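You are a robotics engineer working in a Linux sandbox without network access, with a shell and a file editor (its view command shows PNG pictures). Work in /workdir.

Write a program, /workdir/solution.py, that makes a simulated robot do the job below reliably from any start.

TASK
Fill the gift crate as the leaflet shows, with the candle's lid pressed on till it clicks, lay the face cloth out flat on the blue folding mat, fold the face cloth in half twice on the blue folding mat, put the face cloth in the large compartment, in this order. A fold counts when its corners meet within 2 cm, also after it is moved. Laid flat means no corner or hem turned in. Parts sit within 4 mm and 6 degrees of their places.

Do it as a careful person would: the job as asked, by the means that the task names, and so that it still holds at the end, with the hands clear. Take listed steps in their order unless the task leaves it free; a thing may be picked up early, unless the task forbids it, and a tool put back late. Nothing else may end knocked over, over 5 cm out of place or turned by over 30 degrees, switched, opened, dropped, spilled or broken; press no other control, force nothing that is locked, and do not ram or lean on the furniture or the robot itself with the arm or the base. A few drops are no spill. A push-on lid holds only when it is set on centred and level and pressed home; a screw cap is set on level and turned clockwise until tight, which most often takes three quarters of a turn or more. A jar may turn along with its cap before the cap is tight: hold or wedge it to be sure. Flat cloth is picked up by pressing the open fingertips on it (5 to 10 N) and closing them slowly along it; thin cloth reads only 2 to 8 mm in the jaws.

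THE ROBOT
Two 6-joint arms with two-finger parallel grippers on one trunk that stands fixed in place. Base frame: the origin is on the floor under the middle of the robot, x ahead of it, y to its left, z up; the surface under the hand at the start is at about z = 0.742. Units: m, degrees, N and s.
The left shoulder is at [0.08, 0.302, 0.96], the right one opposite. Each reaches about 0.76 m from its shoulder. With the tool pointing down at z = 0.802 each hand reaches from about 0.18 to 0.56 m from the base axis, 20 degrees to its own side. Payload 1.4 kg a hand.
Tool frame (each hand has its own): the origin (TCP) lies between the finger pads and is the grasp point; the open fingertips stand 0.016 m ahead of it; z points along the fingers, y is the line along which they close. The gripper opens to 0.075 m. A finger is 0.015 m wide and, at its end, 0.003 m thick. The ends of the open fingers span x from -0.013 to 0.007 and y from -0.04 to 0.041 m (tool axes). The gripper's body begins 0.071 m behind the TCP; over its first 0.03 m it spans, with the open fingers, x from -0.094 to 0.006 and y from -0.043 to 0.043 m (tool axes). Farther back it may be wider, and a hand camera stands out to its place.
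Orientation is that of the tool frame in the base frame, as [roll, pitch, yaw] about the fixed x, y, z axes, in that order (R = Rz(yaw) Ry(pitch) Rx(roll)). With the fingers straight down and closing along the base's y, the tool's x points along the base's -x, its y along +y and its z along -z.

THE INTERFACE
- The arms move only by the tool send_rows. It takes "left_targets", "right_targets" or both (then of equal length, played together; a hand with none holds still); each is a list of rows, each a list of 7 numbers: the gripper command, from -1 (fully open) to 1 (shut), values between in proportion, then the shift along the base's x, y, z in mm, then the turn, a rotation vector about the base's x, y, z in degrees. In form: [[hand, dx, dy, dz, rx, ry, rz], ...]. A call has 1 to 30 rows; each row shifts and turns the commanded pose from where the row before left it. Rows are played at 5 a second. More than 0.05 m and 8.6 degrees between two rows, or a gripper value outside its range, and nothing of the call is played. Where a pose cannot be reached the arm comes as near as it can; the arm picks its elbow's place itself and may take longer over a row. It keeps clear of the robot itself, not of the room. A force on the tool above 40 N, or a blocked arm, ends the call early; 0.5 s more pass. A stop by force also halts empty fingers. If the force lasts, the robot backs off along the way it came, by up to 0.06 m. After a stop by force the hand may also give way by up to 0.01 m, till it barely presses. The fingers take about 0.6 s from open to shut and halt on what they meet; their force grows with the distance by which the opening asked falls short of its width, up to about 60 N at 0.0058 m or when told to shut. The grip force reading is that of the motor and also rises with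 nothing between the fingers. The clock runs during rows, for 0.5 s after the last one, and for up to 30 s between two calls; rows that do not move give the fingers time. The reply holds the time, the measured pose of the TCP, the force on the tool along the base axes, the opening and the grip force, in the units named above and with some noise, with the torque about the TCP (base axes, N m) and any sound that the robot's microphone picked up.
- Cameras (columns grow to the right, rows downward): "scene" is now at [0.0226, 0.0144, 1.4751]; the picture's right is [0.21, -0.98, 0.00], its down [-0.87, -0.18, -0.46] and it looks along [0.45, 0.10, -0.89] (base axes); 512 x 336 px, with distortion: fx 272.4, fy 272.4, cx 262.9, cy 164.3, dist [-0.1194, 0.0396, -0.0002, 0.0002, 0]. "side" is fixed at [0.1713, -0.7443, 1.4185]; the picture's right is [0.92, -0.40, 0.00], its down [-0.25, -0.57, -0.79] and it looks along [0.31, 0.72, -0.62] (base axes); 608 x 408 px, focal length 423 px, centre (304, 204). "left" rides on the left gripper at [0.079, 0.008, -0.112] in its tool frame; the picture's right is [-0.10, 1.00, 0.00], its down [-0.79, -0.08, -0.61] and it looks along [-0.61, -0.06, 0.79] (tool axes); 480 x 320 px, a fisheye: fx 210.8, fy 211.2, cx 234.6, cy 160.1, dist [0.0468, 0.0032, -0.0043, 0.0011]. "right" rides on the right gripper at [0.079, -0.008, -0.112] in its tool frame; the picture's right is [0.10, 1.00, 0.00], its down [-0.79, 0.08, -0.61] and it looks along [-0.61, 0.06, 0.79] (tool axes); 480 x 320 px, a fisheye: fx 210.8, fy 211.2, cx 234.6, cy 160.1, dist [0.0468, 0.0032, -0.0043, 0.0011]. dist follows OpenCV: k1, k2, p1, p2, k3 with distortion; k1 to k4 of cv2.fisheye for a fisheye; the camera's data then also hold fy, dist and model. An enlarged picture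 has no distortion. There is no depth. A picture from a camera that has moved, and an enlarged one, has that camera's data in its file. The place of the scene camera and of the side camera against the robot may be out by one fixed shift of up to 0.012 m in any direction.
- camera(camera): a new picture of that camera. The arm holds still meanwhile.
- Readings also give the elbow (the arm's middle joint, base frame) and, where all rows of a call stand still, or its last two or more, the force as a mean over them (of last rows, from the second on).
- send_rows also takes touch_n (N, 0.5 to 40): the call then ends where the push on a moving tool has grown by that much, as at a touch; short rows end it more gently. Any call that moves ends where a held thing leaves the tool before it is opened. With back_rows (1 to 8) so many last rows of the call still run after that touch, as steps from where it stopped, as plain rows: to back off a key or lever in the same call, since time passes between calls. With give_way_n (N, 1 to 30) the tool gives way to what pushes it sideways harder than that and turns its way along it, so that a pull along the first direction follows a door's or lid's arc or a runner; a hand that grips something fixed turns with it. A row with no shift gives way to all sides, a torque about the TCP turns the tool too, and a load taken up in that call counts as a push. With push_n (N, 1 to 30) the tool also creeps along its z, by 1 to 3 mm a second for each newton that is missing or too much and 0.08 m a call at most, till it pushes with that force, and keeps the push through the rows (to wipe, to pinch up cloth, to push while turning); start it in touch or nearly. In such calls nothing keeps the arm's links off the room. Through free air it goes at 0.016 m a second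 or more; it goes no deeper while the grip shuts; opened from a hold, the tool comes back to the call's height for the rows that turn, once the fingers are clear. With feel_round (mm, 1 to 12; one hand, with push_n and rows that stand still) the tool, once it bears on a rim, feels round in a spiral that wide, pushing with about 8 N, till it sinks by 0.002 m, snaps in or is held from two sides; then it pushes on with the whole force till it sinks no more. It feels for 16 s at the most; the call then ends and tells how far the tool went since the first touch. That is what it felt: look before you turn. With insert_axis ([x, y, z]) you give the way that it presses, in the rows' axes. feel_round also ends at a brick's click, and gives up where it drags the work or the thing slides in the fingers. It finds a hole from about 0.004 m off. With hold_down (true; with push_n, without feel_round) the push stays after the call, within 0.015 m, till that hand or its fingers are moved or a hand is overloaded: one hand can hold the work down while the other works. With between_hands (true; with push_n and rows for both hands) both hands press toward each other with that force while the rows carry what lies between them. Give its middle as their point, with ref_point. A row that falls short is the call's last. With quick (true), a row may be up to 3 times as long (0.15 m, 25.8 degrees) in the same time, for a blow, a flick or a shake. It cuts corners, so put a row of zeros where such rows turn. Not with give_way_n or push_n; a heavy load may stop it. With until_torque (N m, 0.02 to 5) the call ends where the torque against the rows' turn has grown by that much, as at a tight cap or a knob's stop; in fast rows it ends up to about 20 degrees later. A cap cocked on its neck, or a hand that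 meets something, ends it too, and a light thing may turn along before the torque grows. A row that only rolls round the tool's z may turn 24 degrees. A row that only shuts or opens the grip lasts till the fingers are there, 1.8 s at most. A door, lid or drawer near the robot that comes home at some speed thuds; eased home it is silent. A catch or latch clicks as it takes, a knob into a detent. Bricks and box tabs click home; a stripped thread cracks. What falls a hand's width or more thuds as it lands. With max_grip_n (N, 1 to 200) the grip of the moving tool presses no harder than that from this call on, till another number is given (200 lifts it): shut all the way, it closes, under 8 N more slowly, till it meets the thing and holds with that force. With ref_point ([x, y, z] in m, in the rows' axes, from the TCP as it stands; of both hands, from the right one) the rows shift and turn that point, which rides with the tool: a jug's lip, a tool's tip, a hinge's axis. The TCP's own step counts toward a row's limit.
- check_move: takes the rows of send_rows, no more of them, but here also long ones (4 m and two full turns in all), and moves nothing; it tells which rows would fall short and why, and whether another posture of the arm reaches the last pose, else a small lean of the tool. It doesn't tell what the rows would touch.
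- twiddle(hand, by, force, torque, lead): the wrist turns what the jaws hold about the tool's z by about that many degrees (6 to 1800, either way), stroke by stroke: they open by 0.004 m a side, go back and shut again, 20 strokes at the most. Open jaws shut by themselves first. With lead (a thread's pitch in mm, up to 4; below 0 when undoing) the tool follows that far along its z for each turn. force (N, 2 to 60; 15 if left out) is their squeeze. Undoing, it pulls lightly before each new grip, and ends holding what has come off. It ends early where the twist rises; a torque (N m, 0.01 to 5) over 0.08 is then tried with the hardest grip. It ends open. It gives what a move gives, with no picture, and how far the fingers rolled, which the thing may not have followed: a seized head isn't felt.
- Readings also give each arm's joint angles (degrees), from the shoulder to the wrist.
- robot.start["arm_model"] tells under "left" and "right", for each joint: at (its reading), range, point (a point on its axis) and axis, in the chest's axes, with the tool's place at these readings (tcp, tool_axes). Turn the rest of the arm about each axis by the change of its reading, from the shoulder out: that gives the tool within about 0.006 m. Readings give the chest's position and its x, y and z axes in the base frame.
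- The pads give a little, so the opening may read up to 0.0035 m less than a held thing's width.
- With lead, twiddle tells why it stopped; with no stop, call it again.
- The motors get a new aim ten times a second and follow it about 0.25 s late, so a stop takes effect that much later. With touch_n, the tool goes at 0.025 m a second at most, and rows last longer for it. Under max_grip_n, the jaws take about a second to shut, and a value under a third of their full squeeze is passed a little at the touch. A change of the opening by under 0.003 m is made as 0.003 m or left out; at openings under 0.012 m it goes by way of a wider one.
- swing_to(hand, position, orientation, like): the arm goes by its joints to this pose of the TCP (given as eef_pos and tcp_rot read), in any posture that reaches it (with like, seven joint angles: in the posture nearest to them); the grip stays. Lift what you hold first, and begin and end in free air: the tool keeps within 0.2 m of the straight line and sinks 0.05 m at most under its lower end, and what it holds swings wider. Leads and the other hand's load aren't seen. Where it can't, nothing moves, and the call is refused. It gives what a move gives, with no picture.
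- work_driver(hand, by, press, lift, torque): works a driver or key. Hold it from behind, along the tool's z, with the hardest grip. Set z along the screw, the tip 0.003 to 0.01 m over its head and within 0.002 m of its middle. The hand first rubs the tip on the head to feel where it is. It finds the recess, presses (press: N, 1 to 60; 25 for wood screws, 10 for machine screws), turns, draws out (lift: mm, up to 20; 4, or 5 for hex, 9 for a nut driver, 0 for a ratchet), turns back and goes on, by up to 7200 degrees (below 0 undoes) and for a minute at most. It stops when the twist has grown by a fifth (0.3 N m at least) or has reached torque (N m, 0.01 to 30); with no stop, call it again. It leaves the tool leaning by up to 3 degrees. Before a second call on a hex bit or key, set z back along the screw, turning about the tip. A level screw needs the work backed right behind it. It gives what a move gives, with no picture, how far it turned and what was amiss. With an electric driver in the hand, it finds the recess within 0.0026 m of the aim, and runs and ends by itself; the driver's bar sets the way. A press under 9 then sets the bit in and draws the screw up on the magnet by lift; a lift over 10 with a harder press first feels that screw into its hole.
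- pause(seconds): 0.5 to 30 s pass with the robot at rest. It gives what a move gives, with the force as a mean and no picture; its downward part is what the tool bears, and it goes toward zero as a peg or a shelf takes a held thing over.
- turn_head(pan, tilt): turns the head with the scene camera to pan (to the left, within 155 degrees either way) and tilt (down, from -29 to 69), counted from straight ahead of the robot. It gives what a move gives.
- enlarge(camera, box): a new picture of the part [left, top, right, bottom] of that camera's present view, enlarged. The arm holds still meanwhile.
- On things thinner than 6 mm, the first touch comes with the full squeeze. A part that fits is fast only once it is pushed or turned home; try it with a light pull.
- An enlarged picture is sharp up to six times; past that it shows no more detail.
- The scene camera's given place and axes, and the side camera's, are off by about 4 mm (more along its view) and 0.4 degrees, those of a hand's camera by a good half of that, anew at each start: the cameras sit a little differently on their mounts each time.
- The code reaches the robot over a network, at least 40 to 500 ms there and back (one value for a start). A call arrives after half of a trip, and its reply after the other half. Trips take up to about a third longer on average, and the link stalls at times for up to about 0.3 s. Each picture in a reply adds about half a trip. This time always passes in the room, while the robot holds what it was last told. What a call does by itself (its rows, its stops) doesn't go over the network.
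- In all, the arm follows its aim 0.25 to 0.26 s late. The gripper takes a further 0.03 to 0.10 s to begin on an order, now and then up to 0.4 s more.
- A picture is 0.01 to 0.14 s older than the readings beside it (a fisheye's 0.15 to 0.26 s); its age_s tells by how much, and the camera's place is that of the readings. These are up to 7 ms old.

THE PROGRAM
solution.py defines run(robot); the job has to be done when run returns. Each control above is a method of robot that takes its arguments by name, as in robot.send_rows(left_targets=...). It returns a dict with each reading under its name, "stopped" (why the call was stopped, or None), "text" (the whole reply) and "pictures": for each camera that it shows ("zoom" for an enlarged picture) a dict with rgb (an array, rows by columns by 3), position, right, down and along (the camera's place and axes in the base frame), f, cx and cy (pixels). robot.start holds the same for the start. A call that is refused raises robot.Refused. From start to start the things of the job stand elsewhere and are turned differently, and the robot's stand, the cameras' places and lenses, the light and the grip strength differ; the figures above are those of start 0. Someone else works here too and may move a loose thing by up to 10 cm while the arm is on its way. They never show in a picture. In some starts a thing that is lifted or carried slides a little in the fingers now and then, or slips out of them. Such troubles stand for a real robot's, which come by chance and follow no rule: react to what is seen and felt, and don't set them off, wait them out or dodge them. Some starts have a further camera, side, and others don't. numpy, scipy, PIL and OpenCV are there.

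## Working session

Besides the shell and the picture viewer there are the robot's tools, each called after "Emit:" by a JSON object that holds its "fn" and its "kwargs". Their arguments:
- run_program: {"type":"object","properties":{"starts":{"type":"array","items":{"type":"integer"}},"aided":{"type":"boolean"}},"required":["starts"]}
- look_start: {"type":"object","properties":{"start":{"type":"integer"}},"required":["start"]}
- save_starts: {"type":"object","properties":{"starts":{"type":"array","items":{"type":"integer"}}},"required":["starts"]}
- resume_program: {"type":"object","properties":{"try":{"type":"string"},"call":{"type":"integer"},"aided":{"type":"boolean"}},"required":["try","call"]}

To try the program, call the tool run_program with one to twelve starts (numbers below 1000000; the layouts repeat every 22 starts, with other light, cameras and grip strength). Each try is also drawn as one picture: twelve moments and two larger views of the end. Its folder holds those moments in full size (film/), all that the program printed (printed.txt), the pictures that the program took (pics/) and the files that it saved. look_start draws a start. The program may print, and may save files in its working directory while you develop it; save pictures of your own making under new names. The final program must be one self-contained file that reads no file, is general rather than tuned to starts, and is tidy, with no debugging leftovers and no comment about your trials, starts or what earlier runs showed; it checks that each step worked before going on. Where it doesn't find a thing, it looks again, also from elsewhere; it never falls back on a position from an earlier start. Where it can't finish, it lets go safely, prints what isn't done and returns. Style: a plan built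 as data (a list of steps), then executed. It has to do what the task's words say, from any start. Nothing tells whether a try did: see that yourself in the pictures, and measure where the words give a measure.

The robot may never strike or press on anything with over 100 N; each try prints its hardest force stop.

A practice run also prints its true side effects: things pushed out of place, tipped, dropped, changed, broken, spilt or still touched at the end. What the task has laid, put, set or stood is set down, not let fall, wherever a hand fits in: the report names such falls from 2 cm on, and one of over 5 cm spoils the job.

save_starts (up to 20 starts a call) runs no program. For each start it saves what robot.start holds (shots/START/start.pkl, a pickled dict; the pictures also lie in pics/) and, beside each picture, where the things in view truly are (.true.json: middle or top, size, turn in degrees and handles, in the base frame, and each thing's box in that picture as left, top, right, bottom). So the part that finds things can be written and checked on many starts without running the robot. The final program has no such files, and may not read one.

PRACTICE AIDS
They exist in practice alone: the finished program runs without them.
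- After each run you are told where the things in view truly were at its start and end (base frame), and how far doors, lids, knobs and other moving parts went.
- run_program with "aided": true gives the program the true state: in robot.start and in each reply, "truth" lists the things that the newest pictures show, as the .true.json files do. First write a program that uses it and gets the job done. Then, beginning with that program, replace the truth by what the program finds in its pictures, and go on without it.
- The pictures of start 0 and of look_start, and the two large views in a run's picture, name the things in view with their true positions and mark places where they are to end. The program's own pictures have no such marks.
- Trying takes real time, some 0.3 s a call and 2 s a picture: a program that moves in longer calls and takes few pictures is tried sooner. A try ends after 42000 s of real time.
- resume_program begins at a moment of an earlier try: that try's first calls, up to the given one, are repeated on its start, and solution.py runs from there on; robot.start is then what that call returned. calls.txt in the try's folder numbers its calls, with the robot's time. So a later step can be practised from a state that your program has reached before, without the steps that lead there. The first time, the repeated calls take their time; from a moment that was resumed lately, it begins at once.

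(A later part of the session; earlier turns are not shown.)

```bash
cd /workdir && cat src/i_cloth.py
```

```text
# ---------------------------------------------------------------- handling the cloth

HOVER = 0.07
PINCH_FORCE = 8
RELEASE_WIDTH = 0.046
TURNS = (0, -15, 15, -30, 30, -45, 45)
FOLD_ERROR = 0.019

# the arc of a fold of so many layers: share of the way, and height
ARCS = {1: ((0.05, 0.03), (0.22, 0.07), (0.5, 0.087), (0.72, 0.064), (0.86, 0.042), (0.95, 0.026), (1, 0.014)),
        2: ((0.05, 0.03), (0.21, 0.08), (0.47, 0.105), (0.68, 0.095), (0.85, 0.075), (0.936, 0.056), (0.976, 0.038), (1, 0.021))}


@dataclass
class Nip:
    """A pinch: where the outer finger meets the cloth's edge, the way into the cloth, and how much of it is gathered.

    The inner finger stays on its spot, the anchor, while the outer one pushes the edge up into a ridge against it.
    """
    edge: np.ndarray
    inward: np.ndarray
    bite: float
    layers: int = 1

    def __post_init__(self):
        self.thickness = self.layers * CLOTH_THICKNESS
        self.width = self.bite + 0.008
        self.anchor = at_height(self.edge + self.bite * self.inward, MAT_Z)
        self.facing = bearing(-self.inward)
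        self.lean = -np.degrees(np.arcsin(self.thickness / self.width))
        self.station = Station(self.anchor - self.width / 2 * self.inward, self.facing, self.lean, (9, 0), self.width)
        self.closing = self.inward * (self.width / 2 - min(self.thickness, 0.011))
        self.least, self.most = {1: 0.001, 2: 0.0032, 4: 0.0069}[self.layers], FULL_OPENING
        self.exact = self.layers < 4

    def stroke(self, points, facing, lean, give=45, haste=1.0):
        """Stations from this pinch through the points, turning on the way to the facing and the lean."""
        way = np.cumsum(norm(np.diff([self.anchor] + points, axis=0)))
        return [self.station] + [Station(point, self.facing + min(1, 2 * share) * wrap(facing - self.facing),
                                         self.lean + min(1, haste * share) * (lean - self.lean), (30 / self.layers, give))
                                 for point, share in zip(points, way / way[-1])]


class Ridge(Nip):
    """A pinch with both fingers on the cloth, which meet at the anchor and raise a ridge in its upper layers."""

    def __post_init__(self):
        super().__post_init__()
        self.width, self.lean, self.closing, self.exact = 0.032, 0.0, 0 * UP, False
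        self.anchor = at_height(self.anchor, self.edge[2] - CLOTH_THICKNESS / 2)
        self.station = Station(self.anchor, self.facing, 0.0, (9, 0), self.width)
        self.most = 0.0058


def corner_nip(corner, turn, bite=0.036, kind=Nip, layers=1):
    """A pinch on the corner that closes along its diagonal, or turned from that by up to 45 degrees."""
    hem = about(UP, 135 * np.sign(turn)) @ corner.outward
    return kind(corner.point + bite * abs(turn) / 81 * hem, about(UP, turn) @ -corner.outward, bite * (1 - abs(turn) / 270), layers)


def side_nip(outline, hand, distance, bite, layers):
    """A pinch on the left or right edge of the folded cloth, at that distance from its far end."""
    quad = outline.quad()
    far = quad["far", hand].point
    along = unit(far - quad["near", hand].point)
    return Nip(outline.nearest(far - distance * along), SIDE[hand] * np.cross(along, UP), bite, layers)


def folding(nip, onto, lean, lead, drag=0 * UP):
    """Stations that carry the pinched edge over in an arc and lay it on the one opposite, with a lead for what springs back.

    The whole cloth may first be dragged some way.
    """
    arc = ((0, 0.012),) * bool(drag.any()) + ARCS[nip.layers]
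    points = [nip.anchor + drag + share * (onto.anchor + lead - nip.anchor) + height * UP for share, height in arc]
    return nip.stroke(points, bearing(onto.inward), lean, 30, 1.4)


@dataclass
class Stroke:
    """What one hand does with the cloth: its pinch, the same pinch where the edge is to lie, and its poses on the way there.

    After that it opens and draws off. The cloth comes along by the drag before it is folded.
    """
    cost: float
    arm: Arm
    nip: Nip
    onto: Nip
    poses: list
    after: list
    drag: np.ndarray

    def shift(self, offset):
        self.poses, self.after = ([pose.shifted(offset) for pose in poses] for poses in (self.poses, self.after))


def feasible(strokes):
    return max((stroke.cost for stroke in strokes), default=np.inf) < np.inf


def cheapest(strokes):
    """The cheapest of the strokes, or the first that is easy."""
    best = None
    for stroke in strokes:
        best = stroke if best is None or stroke.cost < best.cost else best
        if best.cost < 1.2:
            break
    return best


def hand_gap(strokes):
    """How near the two hands come to each other, as the robot reckons it."""
    left, right = (stack([s.arm.chain.forward(s.arm.joints_for(pose)[0]) for pose in s.poses])(HAND_BALLS[s.arm.hand][0]) for s in strokes)
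    return (norm(left[:, :, None] - right[:, None]) - HAND_BALLS["left"][1][:, None] - HAND_BALLS["right"][1]).min()


def both_hands(stroke):
    """Of the strokes that each hand can make with its pinch turned this way or that, the cheapest two that leave room."""
    stroke = cache(stroke)
    best = [cheapest(stroke(hand, turn) for turn in TURNS[:5]) for hand in HANDS]
    if not feasible(best) or hand_gap(best) > 0.037:
        return best
    pairs = filter(feasible, product(*([stroke(hand, turn) for turn in TURNS] for hand in HANDS)))
    return next((pair for pair in sorted(pairs, key=lambda pair: pair[0].cost + pair[1].cost) if hand_gap(pair) > 0.045), [])


class Folder:
    """Spreads, folds and stows the face cloth."""

    def __init__(self, bench):
        self.bench, self.rig, self.arms = bench, bench.rig, bench.arms
        self.crate = bench.parts["crate"]
        self.outline, self.near_misses, self.balked = None, 0, False

    def spread(self):
        self.look(1)
        self.near_misses = 0
        for bite in (0.036, 0.05, 0.064):
            if self.lies_in(2):
                self.rework(self.by_top_corners(bite))
        for _ in range(4):
            if self.lay_out():
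                return
            self.shake_out()
        raise Failed("the face cloth does not come out flat")

    def lay_out(self):
        """Lays the cloth out by the ends of a hem for as long as that opens it; returns whether it has come out flat."""
        for _ in range(6):
            if self.lies_in(1) and feasible(self.first_fold()):
                return True
            self.near_misses += self.outline.openness > 0.9
            strokes = [] if self.is_stowed() or self.lies_in(4) else self.by_tip() or self.by_two_corners()
            if not feasible(strokes) or self.rework(strokes) and len(strokes) == 2 and self.outline.openness < 0.6:
                break
        return self.lies_in(1)

    def shake_out(self):
        """Opens a cloth that shows no hem.

        Trailed by a corner, it ends in the opposite one. Laid down by these two, it makes a triangle with the others at its tip.
        """
        for kind in (Ridge, Nip, Nip):
            self.rework(self.by_one_corner(kind))
            if self.outline.longest_way()[1] > 1.2 * CLOTH_SIDE:
                break
        if self.outline.longest_way()[1] > 1.1 * CLOTH_SIDE and not self.by_tip():
            self.rework(self.by_diagonal())

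    def rework(self, strokes):
        """Carries the strokes out if there is a way, and looks again; returns whether they went through."""
        done = feasible(strokes) and self.perform(strokes)
        self.look(1)
        return done

    def fold(self, layers):
        """Folds the cloth, which lies in so many layers, in half."""
        for _ in range(4):
            self.perform(self.first_fold() if layers == 1 else self.second_fold(), onto_itself=True)
            self.look(2 * layers)
            if self.is_folded(2 * layers):
                return
            if not self.is_folded(layers):
                break
        raise Failed("the corners of the face cloth do not meet")

    def stow(self):
        for _ in range(4):
            self.perform(self.stowing())
            self.look(4)
            if self.is_stowed() and self.outline.fold_error(4) < FOLD_ERROR + 0.003:
                return
            if not self.lies_in(4):
                break
        raise Failed("the face cloth does not lie folded in the large compartment")

    def look(self, layers):
        """Takes the cloth's outline from the head, with the hands out of the way."""
        self.bench.fixtures["heap"].pose = None
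        self.bench.find(self.crate)
        z = MAT_Z + layers * CLOTH_THICKNESS / 2
        for pan in (0, 35, -35):
            try:
                view = self.rig.turn_head(pan, HEAD_TILT) if pan else self.rig.look("scene")
                places = view.on_plane(np.dstack(np.indices(view.size[::-1])[::-1]), z)
                rough = Outline(view, z, view.mask("cloth") & (norm(places - self.bench.mat.p) < 0.75))
                self.outline = Outline(self.rig.look("scene", rough.points, 0.03), z)
                return
            except Failed:
                continue
            finally:
                if pan:
                    self.rig.turn_head(0, HEAD_TILT)
        raise Failed("the face cloth is not to be seen")

    def lies_in(self, layers):
        """Whether the cloth lies on the mat in so many flat layers. Each lay leaves its corners a little more pleated."""
        outline, corners = self.outline, self.outline.quad().values()
        beyond = (np.abs(self.bench.mat.local(outline.points)[:, :2]) - MAT_HALF).max()
        if layers == 1:
            return (outline.measures(1, 1, 0.022) and beyond < 0.003 and outline.top().openness > outline.openness - 0.06
                    and max(corner.flaw for corner in corners) < 2.5 + 0.5 * min(self.near_misses, 3))
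        return beyond < 0.05 and (outline.measures(0.5, 1, 0.024) if layers == 2 else outline.measures(0.52, 0.52, 0.03))

    def is_folded(self, layers):
        return self.lies_in(layers) and (layers == 1 or self.outline.fold_error(layers) < FOLD_ERROR)

    def is_stowed(self):
        beyond = np.abs(self.crate.pose.local(self.outline.points)[:, :2] - COMPARTMENT[:2]).max()
        return beyond < 0.115 and 0.17 < self.outline.openness < 0.33

    def by_two_corners(self):
        """The strokes that lay the cloth out by two corners, or first bring one of these within reach."""
        for corners, over in self.hems():
            strokes = both_hands(partial(self.laying, corners, over, ()))
            if not strokes:
                continue
            worst = max(strokes, key=lambda stroke: stroke.cost)
            side, base, corner = SIDE[worst.arm.hand], worst.arm.chain.base, corners[worst.arm.hand]
            x = np.clip(corner.point[0], 0.3, 0.42)
            spot = np.array([x, base[1] - side * np.sqrt(0.48 ** 2 - (x - base[0]) ** 2), MAT_Z])
            astray = (corner.point - spot)[1] * side < 0.02 and norm(corner.point - spot) > 0.02
            if worst.cost > 2.2 and astray and self.outline.openness < 0.75:
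                stroke = self.trailing(corner, [(corner.point + spot) / 2 + 0.02 * UP, spot + 0.007 * UP])
                if stroke.cost < np.inf:
                    return [stroke]
            if worst.cost < np.inf:
                return strokes
        return []

    def by_top_corners(self, bite):
        """The strokes that undo the first fold. Their pinches keep off the lower layer's edge, which would come along."""
        quad = self.outline.top().quad()
        overhang = max(2 * norm(quad["near", hand].point - quad["far", hand].point) + 0.01 - CLOTH_SIDE for hand in HANDS)
        corners = {hand: quad["near", hand] for hand in HANDS}
        return both_hands(partial(self.laying, corners, True, HANDS, bite=bite + np.clip(0.7 * overhang, 0, 0.016)))

    def by_one_corner(self, kind):
        """The stroke that hangs the cloth from one corner and trails it from the left toward the crate, as far as it can."""
        outline, mat = self.outline.top() if kind is Ridge else self.outline, self.bench.mat
        corners = sorted(outline.corners, key=lambda corner: min(corner.flaw, 4) - 20 * corner.point @ direction(115))
        last = -0.09 - mat.p[1] / 2
        ways = (list(mat([(-0.05, last + length, 0.37), (-0.05, last + 0.45 * length, 0.13), (-0.05, last, 0.007)]))
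                for length in (0.42, 0.25, 0.1))
        strokes = (self.trailing(corner, [at_height(corner.point, MAT_Z + 0.15)] + way, kind) for way in ways for corner in corners[:2])
        return next(([stroke] for stroke in strokes if stroke.cost < np.inf), [])

    def by_diagonal(self):
        """The strokes that lift the cloth by its two ends and draw it over the mat, with the other corners trailing."""
        way, length = self.outline.longest_way()

        def stroke(hand, turn):
            side = SIDE[hand]
            nip, y = corner_nip(self.outline.outermost(side * way), turn), 0.05 + side * (length / 2 - 0.036)
            lay = list(self.bench.mat([(x, y, z) for x, z in ((-0.13, 0.29), (-0.15, 0.25), (-0.08, 0.17), (0.02, 0.06), (0.07, 0.011))]))
            return self.plan(hand, nip, nip.stroke([nip.anchor + 0.04 * UP] + lay, 90 * side + turn, 0), cost=abs(turn) / 30)

        return both_hands(stroke)

    def by_tip(self):
        """The strokes that lay a triangle out by the upper corner at its tip and by one of its ends."""
        triangle = self.outline.triangle()
        hems = [(triangle[1:], "left"), (triangle[:2], "right")] if triangle else []
        for (left, right), on_top in hems:
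            gap = left.point - right.point
            over = np.cross(gap, self.outline.middle - right.point)[2] < 0
            strokes = both_hands(partial(self.laying, {"left": left, "right": right}, over, [on_top])) if gap[1] > 0.12 else []
            if feasible(strokes):
                return strokes
        return []

    def hems(self):
        """Pairs of sharp corners that may be the ends of one hem, best first.

        Each comes as a corner for each hand, and whether the cloth turns over when it is laid out by them.
        """
        corners, hems = self.outline.corners, []
        for i, first in enumerate(corners):
            between = np.inf
            for second in corners[i + 1:] + corners[:i]:
                flaw, gap = max(first.flaw, second.flaw), second.point - first.point
                if (flaw < min(2.5, between - 0.3) and 0.13 < norm(gap) < 1.07 * CLOTH_SIDE and abs(gap[1]) > 0.08
                        and np.cross(gap, self.outline.middle - first.point)[2] > 0):
                    over = gap[1] < 0
                    # what a fold or a lay has left undone has its free corners at the near end
                    rank = first.flaw + second.flaw - 3 * abs(gap[1]) + over * (0.4 if self.outline.openness > 0.9 else -0.4)
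                    hems.append((rank, dict(zip(HANDS, (first, second) if over else (second, first))), over))
                between = min(between, second.flaw)
        hems = [hem[1:] for hem in sorted(hems, key=lambda hem: hem[0])[:3]]
        if self.outline.openness > 0.8:
            hems += [({hand: self.outline.quad()[end, hand] for hand in HANDS}, end == "near") for end in ENDS]
        return hems

    def plan(self, hand, nip, stations, onto=None, cost=0.0, drag=0 * UP):
        last, outward = stations[-1], -onto.inward if onto else 0 * UP
        after = [replace(last, point=last.point + off, width=RELEASE_WIDTH) for off in (0, 0.02 * outward + 0.015 * UP)]
        effort, poses = plan_stroke(self.arms[hand], stations + after, self.bench.things())
        return Stroke(cost + effort, self.arms[hand], nip, onto, poses[:len(stations)], poses[len(stations):], drag)

    def laying(self, corners, over, on_top, hand, turn, bite=0.036):
        """The stroke that hangs the cloth from a hand's corner over the mat's near edge and draws it to the far one.

        The hands listed in `on_top` take their corner off other layers.
        """
        mat, side = self.bench.mat, SIDE[hand]
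        far = CLOTH_SIDE / 2 + 0.002 - 0.012 * over - 0.16 * max(0, mat.p[0] - self.arms["right"].errors[9] - 0.44)
        place = Corner(mat((far, side * (CLOTH_SIDE / 2 + 0.006) - 0.004, 0)), mat.R @ unit((1, side, 0)), 0)
        nip, end = corner_nip(corners[hand], turn, bite, Ridge if hand in on_top else Nip), corner_nip(place, -turn if over else turn, bite)
        x, y, _ = mat.local(end.anchor)
        lay = list(mat([(-0.13, y, 0.3), (-0.17, y, 0.29), (-0.165, y, 0.25), (-0.11, y, 0.19),
                        (0, y, 0.1), (x - 0.03, y, 0.035), (x, y, CLOTH_THICKNESS + 0.007)]))
        lift = [nip.anchor + 0.04 * UP, at_height(0.6 * nip.anchor + 0.4 * lay[0], MAT_Z + 0.2)]
        return self.plan(hand, nip, nip.stroke(lift + lay, end.facing + 180 * over, 30 * over), end, abs(turn) / 15)

    def trailing(self, corner, points, kind=Nip):
        """The stroke of either hand that lifts the corner and trails it through the points."""
        way = unit(at_height(points[-1] - points[-2], 0))

        def stroke(hand, turn):
            nip = corner_nip(corner, turn, kind=kind)
            facing = nip.facing + np.clip(wrap(bearing(way) + turn - nip.facing), -45, 45)
            return self.plan(hand, nip, nip.stroke([nip.anchor + 0.02 * UP] + points, facing, 0), cost=abs(turn) / 45)

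        return cheapest(stroke(hand, turn) for turn in TURNS for hand in HANDS)

    def first_fold(self):
        """The strokes that lay the far corners on the near ones, after drawing these far enough from the trunk for a hand.

        They aim a little to the left, since the second fold pushes its inner layer out. They stop short if the pinches
        are askew, since the hem then curls under and unrolls when it is let go.
        """
        quad = self.outline.quad()
        lacking = np.clip(TRUNK_X + self.arms["right"].errors[9] + 0.145 - quad["near", "left"].point[0], 0, 0.11)

        def stroke(drag, short, hand, turn):
            nip, onto = corner_nip(quad["far", hand], turn, 0.019), corner_nip(quad["near", hand], -turn, 0.019)
            lead = (short - 0.0112 - 0.003 * SIDE[hand], 0.0068 + 0.0008 * SIDE[hand], 0)
            return self.plan(hand, nip, folding(nip, onto, 30, lead, drag), onto, abs(turn) / 10, drag)

        for drag in (lacking * EX, lacking / 2 * EX, 0 * EX):
            strokes = both_hands(partial(stroke, drag, 0.0))
            if feasible(strokes) or not drag.any():
                break
        askew = sum(abs(wrap(s.nip.facing - bearing(quad["far", s.arm.hand].outward))) for s in strokes)
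        return both_hands(partial(stroke, drag, 0.0005 * min(askew, 30))) if askew > 1 else strokes

    def second_fold(self):
        """The stroke that lays the right end on the left one. It is the high part of its arc that decides where the crease forms."""
        onto, nip = (side_nip(self.outline, hand, 0.084, 0.025, 2) for hand in HANDS)

        def stroke(hand, tilt):
            arc = folding(nip, onto, 40, (0.0045 + 0.004 * SIDE[hand], 0.0075, 0))
            stations = [replace(station, tilt=(tilt, 12)) for station in arc]
            return self.plan(hand, nip, stations, onto, ((tilt - 17) / 35) ** 2 + 0.5 * (hand == "right"))

        return [min((stroke(hand, tilt) for hand in HANDS for tilt in (17, 25, 32, 40)), key=lambda stroke: stroke.cost)]

    def stowing(self):
        """The stroke that holds the four corners together, hangs the cloth into the large compartment and draws it flat."""
        crate, corner = self.crate.pose, self.outline.quad()["near", "left"]
        slope = ((-0.053, 0.2), (-0.053, 0.155), (-0.028, 0.1), (0.007, 0.057), (0.029, 0.04), (0.033, 0.027))
        lay = list(crate([COMPARTMENT + (0.003 - out, 0.003 + out, z) for out, z in slope]))

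        def stroke(hand, turn):
            nip = corner_nip(corner, turn, 0.056, layers=4)
            lift = [nip.anchor + 0.05 * UP, nip.anchor + 0.2 * UP + 0.08 * nip.inward, at_height((nip.anchor + lay[0]) / 2, MAT_Z + 0.235)]
            return self.plan(hand, nip, nip.stroke(lift + lay, crate.yaw + 137 + turn, 0, 25), cost=abs(turn) / 5)

        return [cheapest(stroke(hand, turn) for turn in TURNS[:6] for hand in HANDS[::-1])]

    def perform(self, strokes, onto_itself=False):
        """Carries the strokes out as far as they go and leaves the hands clear; returns whether they went through."""
        if not feasible(strokes):
            raise Failed("there is no way to take the face cloth as it lies")
        try:
            self.pinch(strokes)
            self.carry(strokes, onto_itself)
            if onto_itself:
                self.line_up(strokes)
            self.let_go(strokes)
            return True
        except Failed as failure:
            print(f"face cloth: {failure}")
            return False
        finally:
            self.free_hands()

    def pinch(self, strokes):
        """Finds the edge anew from each hand, presses the open fingertips on it and closes them slowly.

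        Right after a pinch that was given up, it goes by the head's new look alone if need be, and takes spare layers too.
        """
        rig, picky, self.balked = self.rig, not self.balked, True
        self.bench.travel({s.arm.hand: s.poses[0].raised(HOVER) for s in strokes},
                          {s.arm.hand: s.nip.width for s in strokes}, ease=4)
        tools = {}
        for s in strokes:
            rig.come_to_rest(s.arm)
            stretch = self.outline.stretch(s.nip.edge, s.nip.inward, 0.045)
            shift = self.outline.shift_in(rig.look(s.arm.hand), stretch, 0.012 if s.nip.exact else 0.02)
            if shift is None and picky:
                raise Failed("it is no longer where it was")
            tools[s.arm.hand] = s.poses[0] if shift is None else s.poses[0].shifted(shift * s.nip.exact)
        self.bear_down(tools)
        shut = {s.arm.hand: s.arm.aim.shifted(s.nip.closing) for s in strokes}
        felt = [np.clip(s.arm.pose(TIP)[2] - s.poses[0](TIP)[2], -0.004, 0.004) for s in strokes]
        if rig.move(shut, rows=6, widths=dict.fromkeys(shut, 0.0), rest=1):
            rig.grip(dict.fromkeys(shut, 0.0))
        if not all(s.nip.least < s.arm.opening < (s.nip.most if picky else FULL_OPENING) for s in strokes):
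            rig.move({hand: tool.raised(0.005) for hand, tool in tools.items()}, rows=3,
                     widths={s.arm.hand: s.nip.width for s in strokes})
            raise Failed("the jaws did not get the layers that they should")
        self.balked = False
        for s, height in zip(strokes, felt):
            s.shift(height * UP)
            s.poses[0] = s.arm.pose.raised(0.005)

    def bear_down(self, tools):
        """Lowers the open fingertips to these poses, and on till they press.

        An arm is stiffer the nearer its hand is. Each step ends downward, so that the joints' friction stays the same.
        """
        arms = {hand: self.arms[hand] for hand in tools}
        idle = {hand: arm.force[2] for hand, arm in arms.items()}
        give = {hand: norm((tools[hand].p - arm.chain.base)[:2]) ** 2 / 300 for hand, arm in arms.items()}
        ways = {hand: [tool.raised(0.015), tool.raised(0.003 + 0.018 * abs(tool.R[2, 1]) - PINCH_FORCE * give[hand])]
                for hand, tool in tools.items()}
        if self.rig.move(ways, 0.1, 2, rest=2, max_grip_n=200):
            raise Failed("a hand was stopped on its way to it")
        for _ in range(4):
            missing = {hand: PINCH_FORCE + idle[hand] - arm.force[2] for hand, arm in arms.items()}
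            rises = {hand: np.clip(-lack * give[hand], -0.006, 0.004) for hand, lack in missing.items() if not -4.5 < lack < 2.5}
            if not rises:
                break
            self.rig.move({hand: [arms[hand].aim.raised(rise + extra * (rise > 0)) for extra in (0.004, 0)]
                           for hand, rise in rises.items()}, rest=2)

    def carry(self, strokes, onto_itself):
        """Takes the hands through their poses.

        If the cloth slips from one of them, the other still lays it down; a fold that is not nearly done it takes back.
        """
        stopped = self.rig.move({s.arm.hand: s.poses[1:len(s.poses) - 2 * s.nip.layers * onto_itself] for s in strokes}, 0.15, ease=3)
        if not stopped:
            return
        self.rig.call("pause", seconds=0.5)
        if any(s.arm.opening > 0.001 for s in strokes):
            reached = np.argmin([norm(pose.p - strokes[0].arm.pose.p) for pose in strokes[0].poses[:-1]])
            back = onto_itself and reached < len(strokes[0].poses) - 4
            self.rig.move({s.arm.hand: s.poses[reached::-1] if back else s.poses[reached + 1:] for s in strokes}, 0.15, ease=2)
        raise Failed(stopped)

    def line_up(self, strokes):
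        """Lays the corners where the hands now see the lower ones, which the pinch and the carrying have shifted."""
        self.rig.call("pause", seconds=0.5)
        for s in strokes:
            stretch = self.outline.stretch(s.onto.edge, s.onto.inward, 0.028)
            shift = self.outline.shift_in(self.rig.look(s.arm.hand), stretch, 0.024, s.drag)
            if shift is not None:
                s.shift(shift)
        self.rig.move({s.arm.hand: s.poses[-2 * s.nip.layers:] for s in strokes}, 0.08, ease=3)

    def let_go(self, strokes):
        opened, off = ({s.arm.hand: s.after[i] for s in strokes} for i in (0, 1))
        self.rig.move(opened, rows=3, rest=3, widths=dict.fromkeys(opened, RELEASE_WIDTH))
        self.rig.move({hand: [pose, pose.raised(0.035)] for hand, pose in off.items()}, 0.08)

    def free_hands(self):
        """Lowers what cloth is still held, opens the jaws and lifts the hands clear."""
        rig = self.rig
        holding = {hand: arm.aim.at_height(MAT_Z + 0.07) for hand, arm in self.arms.items()
                   if arm.width == 0 and arm.opening > 0.001 and arm.pose.p[2] > MAT_Z + 0.09}
        if holding:
            rig.move(holding, 0.12)
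        shut = {hand: RELEASE_WIDTH for hand, arm in self.arms.items() if arm.width == 0}
        if shut:
            rig.grip(shut)
        low = {hand: arm.aim.at_height(MAT_Z + 0.11) for hand, arm in self.arms.items() if arm.aim.p[2] < MAT_Z + 0.1}
        if len(low) == 2:
            low["left"] = low["left"].shifted(0.05 * EY)
        if low:
            rig.move(low, 0.15)
        for arm in self.arms.values():
            rig.take_bearings(arm)
```

```bash
cd /workdir && cat src/h_outline.py src/j_main.py dev/clothlog.py
```

```text
# ---------------------------------------------------------------- seeing the cloth

CLOTH_SIDE = 0.276
CLOTH_THICKNESS = 0.004
ENDS = {"far": 1.0, "near": -1.0}


@dataclass
class Corner:
    """A corner of the cloth's outline, the way it points, and its flaw: under 1 where it is sharp and square."""
    point: np.ndarray
    outward: np.ndarray
    flaw: float


class Outline:
    """The outline of the cloth, or of a piece of it, in one picture: a point every millimetre, counter-clockwise from above."""

    def __init__(self, view, z, piece=None):
        mask = largest_blob(cv2.GaussianBlur(np.float32(view.mask("cloth") if piece is None else piece), (0, 0), 1) > 0.5)
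        if mask.sum() < 300:
            raise Failed("the face cloth is not to be seen")
        contour = max(cv2.findContours(np.uint8(mask), cv2.RETR_EXTERNAL, cv2.CHAIN_APPROX_NONE)[0], key=len)[:, 0]
        points = view.on_plane(ndimage.gaussian_filter1d(np.float64(contour), 1, 0, mode="wrap"), z)
        way = np.cumsum(norm(points - np.roll(points, 1, 0)))
        self.points = np.stack([np.interp(np.arange(0, way[-1], 0.001), way, x, period=way[-1]) for x in points.T], 1)
        self.openness = cv2.contourArea(np.float32(self.points[:, :2])) / CLOTH_SIDE ** 2
        self.middle = self.points.mean(0)
        self.normals = np.cross(unit(self.ahead(3) - self.ahead(-3)), UP)
        beside = view.project(self.points + 0.005 * self.normals)
        self.free = view.lookup(~view.fingers, beside)
        self.corners = self.find_corners()
        self.view = view

    def top(self):
        """The outline of the top layer: the largest piece of the cloth that no edge crosses."""
        view = self.view
        cloth, shade = view.mask("cloth"), np.log(view.rgb.mean(2) + 0.01)
        millimetre = 0.001 * view.focal[0] / norm(self.middle - view.pose.p)
        across, down = (cv2.GaussianBlur(shade, (0, 0), x * millimetre, sigmaY=y * millimetre) for x, y in ((1, 4), (4, 1)))
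        slope, size = millimetre * np.hypot(np.gradient(across, axis=1), np.gradient(down, axis=0)), int(5 * millimetre) | 1
        piece = grow(largest_blob(shrink(cloth & (slope < max(0.016, 3 * np.median(slope[cloth]))), size)), 2 * size - 1)
        return Outline(view, MAT_Z + CLOTH_THICKNESS / max(0.25, self.openness), piece)

    def ahead(self, millimetres):
        return np.roll(self.points, -millimetres, 0)

    def turning(self, near, far):
        """The angle by which the outline turns between its stretches so far before and behind each point."""
        before, after = self.ahead(-near) - self.ahead(-far), self.ahead(far) - self.ahead(near)
        return wrap(bearing(after.T) - bearing(before.T))

    def find_corners(self):
        tight, wide = self.turning(0, 6), self.turning(5, 20)
        hidden = ndimage.uniform_filter1d(np.float64(~self.free), 41, mode="wrap")
        flaws = np.maximum(68 - tight, 0) / 15 + ((wide - 88) / 25) ** 2 + ((self.turning(20, 45) - 95) / 65) ** 2 + 5 * hidden
        outward = unit(unit(self.ahead(-5) - self.ahead(-25)) + unit(self.ahead(5) - self.ahead(25)))
        peaks = (tight == ndimage.maximum_filter1d(tight, 25, mode="wrap")) & (wide > 35)
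        return [Corner(self.points[i], outward[i], flaws[i]) for i in np.flatnonzero(peaks)]

    def quad(self):
        """The four outermost corners of a cloth that lies about square to the robot, by end and side."""
        tips = {(end, hand): np.argmax(self.points @ (x, y, 0)) for end, x in ENDS.items() for hand, y in SIDE.items()}
        flaws, quad = np.abs(self.turning(5, 20) - 90) / 10, {}
        for (end, hand), i in tips.items():
            sides = [unit(self.points[i] - self.points[j]) for key, j in tips.items() if (key[0] == end) != (key[1] == hand)]
            quad[end, hand] = Corner(self.points[i], unit(sum(sides)), flaws[i])
        return quad

    def measures(self, depth, width, tolerance):
        """Whether the outline is a rectangle of these shares of the cloth's side."""
        far_left, far_right, near_left, near_right = (corner.point for corner in self.quad().values())
        sides = norm(np.array([far_left - near_left, far_right - near_right, far_left - far_right, near_left - near_right]))
        return (np.abs(sides - CLOTH_SIDE * np.repeat((depth, width), 2)).max() < tolerance
                and abs(self.openness - depth * width) < 0.06)

    def scatter(self, corner, z):
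        """How far apart the top layer's corner, which is that high, and those that stick out from under it are."""
        turning = self.turning(0, 3)
        sharp = (turning == ndimage.maximum_filter1d(turning, 5, mode="wrap")) & (turning > 24 + 600 * norm(self.points - corner.point))
        tips = self.points[sharp & (self.normals @ corner.outward > 0.85)]
        top, *seen = self.view.on_plane(self.view.project(np.r_[[corner.point], tips]), z)
        tips = np.array([top] + [tip for tip, raised in zip(tips, seen) if norm(raised - top) > 0.004])[:, :2]
        return norm(tips[:, None] - tips).max() - 0.002

    def fold_error(self, layers):
        """How far apart the corners of a fold are, by those that show and by how far the top one is from its crease."""
        whole, top, errors = self.quad(), self.top().quad(), []
        hems = [(("near", hand), ("far", hand)) for hand in HANDS] if layers == 2 else [(("near", "left"), ("near", "right"))]
        for free, creased in hems:
            hem = top[free].point - top[creased].point
            along = 0.8 * (2 * norm(hem) + 0.005 * layers - CLOTH_SIDE)
            across = (top[free].point - whole[free].point) @ np.cross(unit(hem), UP)
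            errors += [np.hypot(along, 0.8 * across), self.scatter(top[free], MAT_Z + 0.005 * layers)]
        return max(errors)

    def outermost(self, way):
        """The tip of the outline that lies farthest that way."""
        return Corner(self.points[np.argmax(self.points @ way)], way, 0)

    def longest_way(self):
        """The direction, toward the left, in which the outline is longest, and that length."""
        return max(((way, np.ptp(self.points @ way)) for way in map(direction, range(0, 180, 5))), key=lambda pair: pair[1])

    def triangle(self):
        """The left end, the upper corner at the tip and the right end, if the cloth lies doubled along its diagonal."""
        way, length = self.longest_way()
        left, right = self.outermost(way), self.outermost(-way)
        across = np.cross(unit(left.point - right.point), UP)
        across *= np.sign((self.middle - left.point) @ across)
        heights = (self.points - left.point) @ across
        if length > 1.1 * CLOTH_SIDE and heights.min() > -0.04 and heights.max() > 0.13 and 0.42 < self.openness < 0.64:
            return left, self.top().outermost(across), right
        return None

    def nearest(self, point):
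        return self.points[np.argmin(norm(self.points - point))]

    def stretch(self, point, inward, depth):
        """The numbers of the outline's points round this one that lie no deeper inward than so much."""
        offsets = self.points - self.nearest(point)
        return np.flatnonzero(self.free & (norm(offsets) < 0.075) & (offsets @ inward < depth))[::3]

    def shift_in(self, view, stretch, reach, drag=0.0):
        """How far off a stretch of the outline, dragged so far, shows in another picture; None if it isn't within reach."""
        steps = np.arange(-reach, reach + 1e-6, 0.001)
        shifts = np.array([(x, y, 0) for x in steps for y in steps])
        evidence = (2.0 * view.mask("cloth") - 1) * ~view.fingers
        votes = np.concatenate([np.sign(depth) * view.lookup(evidence, view.project(
            shifts[:, None] + (self.points + drag - depth * self.normals)[stretch])) for depth in (-0.005, -0.0015, 0.0015, 0.005)], 1)
        scores = votes.sum(1) / (np.abs(votes).sum(1) + 0.3 * votes.shape[1]) - 4 * norm(shifts)
        return shifts[scores.argmax()] if scores.max() > 0.3 else None


# ---------------------------------------------------------------- the job

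GIFTS = ("lip balm", "lotion", "shower gel", "candle", "bath salts")
SETBACKS = 6


@dataclass
class Step:
    """A step of the job. Its action checks its own result; if that fails, the job goes on so many steps back."""
    words: str
    action: callable
    back: int = 0


def make_plan(bench, packer, folder):
    return [
        Step("calibrate the cameras and arms on the folding mat", bench.calibrate),
        Step("find the crate and what goes in it", bench.survey),
        Step("slide the divider into its slots", partial(packer.pack, "divider")),
        Step("lay the cork insert behind the divider", partial(packer.pack, "insert")),
        Step("find the gifts again", bench.survey),
        *(Step(f"stand the {name} in its hole", partial(packer.pack, name)) for name in GIFTS),
        Step("press the lid on the candle till it clicks", partial(packer.pack, "lid")),
        Step("lay the face cloth out flat on the mat", folder.spread),
        Step("fold the face cloth in half", partial(folder.fold, 1), back=1),
        Step("fold the face cloth in half again", partial(folder.fold, 2), back=2),
        Step("put the face cloth in the large compartment", folder.stow, back=3),
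        Step("make sure that the crate is still filled as the leaflet shows", packer.confirm),
    ]


def run(robot):
    bench = Bench(robot)
    packer, folder = Packer(bench), Folder(bench)
    plan, done, setbacks = make_plan(bench, packer, folder), 0, 0
    while done < len(plan) and setbacks < SETBACKS:
        step = plan[done]
        try:
            step.action()
            done += 1
        except Exception as failure:
            print(f"Could not {step.words}: {failure}")
            done, setbacks = done - step.back, setbacks + 1
            try:
                packer.free_hands()
                bench.travel({})
            except Exception as failure:
                print(f"Could not clear the hands: {failure}")
    print("Not done: " + "; ".join(step.words for step in plan[done:]) if done < len(plan) else "All steps are done.")
from job import *
def log_cloth(rec,b,peek=True):
    w=rec.wrap; log=rec.log; mm=lambda v:(np.asarray(v)*1000).round().astype(int).tolist(); of=open('outlines.pkl','wb')
    def say(tag):
        t=rec.truth['face cloth']; log(' CLOTH',tag,mm(np.array(t['own_corners'])-rec.truth['blue folding mat']['top']),'top',round(1000*(t['top_z']-.742)),'open',t['lies_open'])
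    def looked(o,f,layers=1):
        o=f.outline; say('look'); q=o.quad(); pickle.dump((rec.n,o.points,b.rig.gains['scene'],(b.rig.head_seat.p,b.rig.head_seat.R),(b.mat.p,b.mat.R)),of); of.flush()
        log('  quad',[mm(b.mat.local(q[k].point)[:2]) for k in(('near','left'),('near','right'),('far','right'),('far','left'))],'area %.2f'%o.openness,'corners',[(*mm(b.mat.local(c.point)[:2]),round(float(c.flaw),1)) for c in o.corners if c.flaw<3.5])
    w(S.Folder,'look',post=looked)
    def desc(s):
        def att(T):
            y=T.R[:,1]*np.sign(s.poses[0].R[:,1]@-s.nip.inward); return '%d/%d/%d'%(bearing(y),np.degrees(np.arcsin(y[2])),np.degrees(np.arctan2(-T.R[2,0],-T.R[2,2])))
        return '%s %.1f %s %s > %s %s'%(s.arm.hand[0],s.cost,mm(b.mat.local(s.nip.anchor)[:2]),att(s.poses[0]),mm(b.mat.local(s.poses[-1](TIP))),att(s.poses[-1])) if s.cost<np.inf else s.arm.hand[0]+' NO@%d'%(len(s.poses)-1)
    w(S.Folder,'perform',pre=lambda f,ss,**k:log('PERFORM',' | '.join(map(desc,ss))))
    w(S.Outline,'shift_in',post=lambda r,*a:log('  shift',None if r is None else mm(r[:2])))
    def hands(tag,pic):
        def f(*a,**k):
            ss=[x for x in a if isinstance(x,(tuple,list))][-1]
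            log('  '+tag,' | '.join('%s o %.1f F %s tip %s'%(s.arm.hand[0],s.arm.opening*1000,s.arm.force.round(),mm(b.mat.local(s.arm.pose(TIP)))) for s in ss))
            if pic and peek:
                for s in ss: b.rig.look(s.arm.hand,s.arm.pose(TIP),pic)
                say(tag)
        return f
    w(S.Folder,'pinch',post=hands('pinched',.06)); w(S.Folder,'carry',post=hands('carried',.08))
    w(S.Folder,'line_up',post=hands('lined',.09)); w(S.Folder,'let_go',post=hands('released',.1))
    return say
```

```bash
cd /workdir && cat dev/mockc.py dev/f1r.py dev/story.py dev/stw.py dev/var.py; ls dev runs | head -150; df -h /workdir
```

```text
"""reach check of the cloth strokes for all layouts"""
from mock import *
def poly(S,P):
    o=S.Outline.__new__(S.Outline); P=np.array([S.at_height(p,.744) for p in P])
    o.points=np.concatenate([np.linspace(a,b,int(S.norm(b-a)*1000),endpoint=False) for a,b in zip(P,np.roll(P,-1,0))]); o.free=np.ones(len(o.points),bool); o.corners=o.find_corners(); o.middle=o.points.mean(0); o.openness=.5; return o
def desc(S,s):
    def att(T):
        y=T.R[:,1]*np.sign(s.poses[0].R[:,1]@-s.nip.inward); return '%d/%d/%d'%(S.bearing(y),np.degrees(np.arcsin(y[2])),np.degrees(np.arctan2(-T.R[2,0],-T.R[2,2])))
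    return '%s %.1f %s>%s'%(s.arm.hand[0],s.cost,att(s.poses[0]),att(s.poses[-1])) if s.cost<np.inf else s.arm.hand[0]+' NO@%d'%(len(s.poses+s.after)-1)
def dryc(i,shift):
    S=load(); T=layout(i); m=Mock(S,i,0); b=S.Bench(m)
    for a in b.arms.values(): a.errors[9]=shift/1000; a.errors[3]=np.radians(shift/4.4)
    b.mat=mat=S.level(T['blue folding mat']['top']); b.parts['crate'].pose=S.level(mat([-.04*(i==13),-.295,-.002]))
    k=S.Packer(b)
    for n in('divider','insert','lip balm','lotion','shower gel','candle','bath salts','lid'): b.parts[n].pose=k.goal(b.parts[n])
    b.fixtures['leaflet'].pose=S.level(b.mat([.26,0,0]))@S.Pose(R=S.about(S.EY,15))
    f=S.Folder(b); c=np.array(T['face cloth']['own_corners']); c[:,2]=.744; e=S.bearing(c[3]-c[2]); t=time.process_time()
    f.outline=types.SimpleNamespace(middle=np.array(T['face cloth']['centre']),openness=.3,corners=[S.Corner(c[2],S.direction(e+178),0),S.Corner(c[3],S.direction(e-40),0)])
    out=[f.by_two_corners(),f.by_one_corner(S.Nip)]
    r=lambda x0,x1,y0,y1:poly(S,mat([(x0,y0,0),(x1,y0,0),(x1,y1,0),(x0,y1,0)]))
    e=.15*max(0,mat.p[0]-.44); f.outline=r(-.135-e,.141-e,-.138,.138); f.outline.openness=.8; out+=[f.by_two_corners(),f.first_fold()]
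    d=out[-1][0].drag[0]-e; print(round(d,3),end=' '); f.outline=r(-.14+d,d,-.139,.139); out.append(f.second_fold())
    f.outline=r(-.14+d,d,0,.139); out.append(f.stowing())
    if os.environ.get('ST'): out=out[-3:]
    if os.environ.get('REC'):
        out=out[-1:]; S.Outline.top=lambda o:o
        def lay(o,z): o.points[:,2]=z; o.corners=o.find_corners(); f.outline=o
        lay(r(-.144,-.005,-.139,.139),.75); out.append(f.by_top_corners(.05))
        lay(r(-.144,-.005,0,.139),.758); out+=[f.by_top_half(),f.by_one_corner(S.Ridge)]
        lay(r(-.105-.04*(i==13),.035-.04*(i==13),-.365,-.225),.761); out.append(f.by_one_corner(S.Ridge))
        print([(s.nip.edge-mat.p).round(2)[:2].tolist()+[round(float(s.poses[3].p[1]),2)] for o in out[-2:] for s in o])
        y=mat.p[1]/2-.126; f.outline=poly(S,[np.array(p)+(mat.p[0]-.38,0,0) for p in((.33,y,0),(.40,y+.26,0),(.33,y+.385,0),(.26,y+.26,0))]); out.append(f.by_diagonal())
        y=mat.p[1]+.05; lay(poly(S,[np.array(p)+(mat.p[0]-.38,0,0) for p in((.29,y-.195,0),(.485,y,0),(.29,y+.195,0))]),.75); out.append(f.by_tip())
    def gap(s):
        if s.cost==np.inf: return ''
        P=[s.poses[0].raised(.07)]+s.poses+s.after+[s.after[-1].raised(.035)]; P=S.stack([a.toward(c,u) for a,c in zip(P,P[1:]) for u in np.linspace(0,1,15)])
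        c,rad,op=S.HAND_BALLS[s.arm.hand]; g=S.gaps_to([p for p in b.parts.values()],P(c+.03*op),rad)[:,c[:,2]<-.025].min(1)
        Q=P[int(g.argmin())](c+.03*op); k=c[:,2]<-.025; th=min(b.parts.values(),key=lambda t:(t.distance(Q)-rad)[k].min()); ball=c[k][(th.distance(Q)-rad)[k].argmin()]
        return ' [%d@%.1f %s %s %s]'%(1000*g.min(),g.argmin()/15-1,th.name[:6],(ball*1000).round().astype(int).tolist(),desc(S,s)[6:]) if g.min()<.012 else ''
    if os.environ.get('GAP'): print(i,mat.p[:2],' | '.join(', '.join('%s %.1f'%(s.arm.hand[0],s.cost)+gap(s) for s in o or[]) for o in out),'%.0fs'%(time.process_time()-t)); return
    print(i,mat.p[:2],' | '.join(', '.join(desc(S,s) for s in o or[])+(' g%d'%(1000*S.hand_gap(o)) if len(o)==2 and S.feasible(o) else '') for o in out),'%.0fs'%(time.process_time()-t))
if __name__=='__main__':
    for i in map(int,sys.argv[2:]) if sys.argv[2:] else range(22): dryc(i,float(sys.argv[1]))
"""f1r.py RUNS: fold strokes and their outcomes"""
from looks import *
n_=lambda s:[float(x) for x in re.findall(r'-?\d+\.?\d*',s)]
OUT=[]
for run in sys.argv[1:]:
  for d in dirs(run):
    step='';order=None;r=None;nf=0
    for l in open('/workdir/runs/'+d.replace('_','_start')+'/log.txt'):
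        m=re.match(r'\[(\d+) \d+s\] +(\w+) ?(.*)',l)
        if not m: continue
        n,tag,rest=m.groups()
        if tag in('SPREAD','FOLD','STOW'): step=tag+rest
        if tag=='PERFORM': r=dict(d=d,n=int(n),step=step,perf=[n_(x) for x in rest.split('|')],hand=rest[0],shift=[],c0=c,q0=q,nf=nf)
        if tag=='shift' and r: r['shift'].append(n_(rest) or [np.nan]*2)
        if tag in('pinched','carried','lined','released') and r: r[tag]=[n_(x) for x in rest.split('|')]
        if tag=='quad': q=np.reshape(n_(rest.split('area')[0]),(4,2))
        if tag=='CLOTH' and rest.startswith('look'):
            c=np.array(ast.literal_eval(re.search(r'\[\[.*\]\]',rest).group())); op=float(rest.split()[-1])
            if op>.9: order=[np.argmax(c[:,:2]@u) for u in((-1,1),(-1,-1),(1,-1),(1,1))]
            if r and 'released' in r and 'lined' in r and order: r['c0']=r['c0'][order]; r['c']=c[order]; OUT.append(r); nf+=step=='FOLD1'
            r=None
pickle.dump(OUT,open('/workdir/view/folds.pkl','wb'))
f=lambda v:','.join('%.0f'%x for x in v).ljust(7)
for r in sorted([r for r in OUT if r['step']=='FOLD1'],key=lambda r:(r['c'][3]-r['c'][0])[0]):
    A,B,C,D=r['c'][:,:2]; A0,B0=r['c0'][:2,:2]; s=r['d']+' %d'%r['nf']
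    for i,(top,low,low0) in enumerate(((D,A,A0),(C,B,B0))):
        p=r['perf'][i]; tip=np.array(r['lined'][i][-3:])
        s+=' | %s top-tip %s low-tip %s z%2d o%.1f %s>%s sh %s'%(f(top-low),f(top-tip[:2]),f(low-tip[:2]),tip[2],r['pinched'][i][0],'%d/%d'%(p[3],p[5]),'%d/%d/%d'%tuple(p[-3:]),f(r['shift'][i]))
    print(s)
"""story.py RUN: each performed stroke and what came of it"""
import re,glob,sys,numpy as np
def nums(s): return [float(x) for x in re.findall(r'-?\d+\.?\d*',s)]
for d in sorted(glob.glob('/workdir/runs/%s_start*'%sys.argv[1])):
    if sys.argv[2:] and d.split('start')[1] not in sys.argv[2:]: continue
    out=[];last='';step='';order=None;k=-1;did=False
    for l in open(d+'/log.txt'):
        l=re.sub(r'^\[\d+ \d+s\] *','',l).strip()
        if l.startswith(('FOLD','STOW','SPREAD')): step=last={'FO':'F'+l[-1],'ST':'ST','SP':''}[l[:2]]
        if l.startswith('by_'): last=l.split()[0][3:].replace('_corners','').replace('_corner','').replace('top_','')+('R' if 'Ridge' in l else '')
        if l.startswith('PERFORM'): did=last+('1' if last=='two' and '|' not in l else '')
        if l.startswith('PRINT'): t=l[6:]; out.append('!'+next((b for a,b in(('layers','jaws'),('no longer','moved'),('no way','noway'),('do not meet',''),('not lie folded',''),('All steps','DONE'),('left the','slip'),('flat','notflat')) if a in t),t[-30:]))
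        if l.startswith('fold_error'): out.append('e%.0f'%nums(l)[0])
        if l.startswith('FORCED'): out.append('X')
        if l.startswith('CLOTH look'):
            k+=1; c=np.reshape(nums(l.split('top')[0]),(4,3)); op=nums(l)[-1]; f=lambda v:'(%d,%d)'%tuple(v[:2])
            if op>.85: order=[np.argmax(c[:,:2]@u) for u in((-1,1),(1,1),(1,-1),(-1,-1))]
            if did in('F1','F2','ST','half') and order:
                c=c[order]; out.append('%d%s'%(k,did)+(f(c[1]-c[0])+f(c[2]-c[3]) if op>.4 else ''.join(f(x-c[0]) for x in c[1:])))
            elif did: out.append('%d%s:%d'%(k,did,100*op))
            did=False; last=step
    print(d[-3:],' '.join(out).replace(' ! ',' ')); print()
"""stw.py RUNS: stow strokes, their attitudes, and the shear that they left"""
from looks import *
for run in sys.argv[1:]:
  LK={(L['d'],L['n']):L for L in cached([run])}
  for d in dirs(run):
    step='';order=None;prev=None;perf=None
    for l in open('/workdir/runs/'+d.replace('_','_start')+'/log.txt'):
        m=re.match(r'\[(\d+) \d+s\] +(\w+) ?(.*)',l)
        if not m: continue
        n,tag,rest=m.groups(); n=int(n)
        if tag in('SPREAD','FOLD','STOW'): step=tag
        if tag=='VARIANT': break
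        if tag=='PERFORM': perf=rest
        if tag=='pinched': pin=rest
        if tag=='CLOTH' and rest.startswith('look'):
            c=np.array(ast.literal_eval(re.search(r'\[\[.*\]\]',rest).group()))
            if float(rest.split()[-1])>.9: order=[np.argmax(c[:,:2]@u) for u in((-1,1),(1,1),(1,-1),(-1,-1))]
            if order is None or (d,n) not in LK: continue
            L=LK[d,n]; o=Outline(view(L),MAT_Z+.008); a=np.radians(bearing(o.normals.T)*4); yaw=np.degrees(np.angle(np.exp(1j*a).sum()))/4
            c=c[order]; r=(c[1:]-c[0])[:,:2]
            if step=='STOW' and perf and c[0,1]<-150:
                att=re.findall(r'-?\d+/-?\d+/-?\d+',perf); print(d,'mat %.2f %.2f'%tuple(L['mat'][0][:2]),perf[0],att[0].ljust(11),att[1].ljust(9),'o',pin.split()[2],'yaw %3.0f >%3.0f'%(prev[1],yaw),'was',*['%3d,%3d'%tuple(x) for x in prev[0]],' shift',*['%3d,%3d'%tuple(x) for x in r-prev[0]],'z',c[:,2])
            prev=r,yaw; perf=None
"""corner offsets from the bottom corner after each step: D C B"""
import re,glob,sys,numpy as np
def nums(s): return [float(x) for x in re.findall(r'-?\d+\.?\d*',s)]
for d in sorted(glob.glob('/workdir/runs/%s_start*'%sys.argv[1])):
    tag='';order=None;out=[]
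    for l in open(d+'/log.txt'):
        l=re.sub(r'^\[\d+ \d+s\] *','',l).strip()
        if l.startswith(('SPREAD','FOLD','STOW','VARIANT')): tag=l[0]+''.join(l.split()[1:2]) if l!='STOW' else 'ST'
        if l.startswith('PRINT'): out.append('!'+l[6:60].replace('face cloth','').replace('Could not','')[:32])
        if l.startswith('fold_error'): out.append('e%.0f'%nums(l)[0])
        if l.startswith('CLOTH look'):
            c=np.reshape(nums(l.split('top')[0]),(4,3)); op=nums(l)[-1]
            if op>.9: order=[np.argmax(c[:,:2]@u) for u in((-1,1),(1,1),(1,-1),(-1,-1))]
            if tag=='S' or order is None: out.append('%s%.2f'%(tag,op)); continue
            c=c[order].astype(int); f=lambda v:'(%d,%d)'%tuple(v[:2])
            out.append('| '+tag+' '+(f(c[1]-c[0])+f(c[2]-c[3]) if op>.42 else ''.join(f(x-c[0]) for x in c[1:])+'z%d/%d'%(c[0,2],c[3,2])))
    print(d[-3:],' '.join(out))
dev:
__pycache__
appr.py
att.py
base.py
build.py
cal.pkl
cal0.py
cal1.py
cl.py
clothlog.py
col.py
corners.py
cq.py
cs.py
cv.py
cw.py
data.py
dry.py
ed.py
ent.py
err35.pkl
est.py
exp1.py
exp2.py
f1.py
f1r.py
f2.py
f2p.py
fallback_032.py
fallen.py
feat.py
flat.py
heaps.py
inbox.py
instr.py
jl.py
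job.py
kp.py
kp2.py
lag.py
lag2.py
lag3.py
lag4.py
lagev.py
lagfit.npy
lagfit.pkl
lagfit.py
land.py
last.sh
lay.py
lg.sh
looks.py
meas.py
mkstate.py
mock.py
mockc.py
mont.py
mv.py
pics.py
recov.py
refit.py
rig.py
rp.py
seam.py
seq.py
show.py
slips.py
sp.py
spots.py
st.py
story.py
stub.py
stw.py
sum.sh
t.py
t2.py
t3.py
t4.py
tr.py
var.py
x.py
x_crate.py

runs:
003_start3
004_start3
004_start7
004_start9
005_start14
005_start15
005_start3
006_start12
006_start15
006_start18
006_start2
006_start20
006_start4
006_start6
006_start7
007_start2
008_start2
009_start2
010_start2
011_start2
012_start22
012_start23
012_start24
012_start25
012_start26
012_start27
012_start29
012_start32
012_start35
012_start38
012_start41
012_start43
013_start23
013_start24
013_start25
013_start26
014_start22
014_start23
014_start24
014_start25
014_start26
014_start27
014_start29
014_start32
014_start35
014_start38
014_start41
014_start43
015_start22
015_start23
015_start24
015_start25
015_start26
015_start27
015_start29
015_start32
015_start35
015_start38
015_start41
015_start43
016_start22
016_start23
016_start24
016_start25
016_start26
Filesystem      Size  Used Avail Use% Mounted on
/dev/vda        252G   34G   48G  41% /
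```

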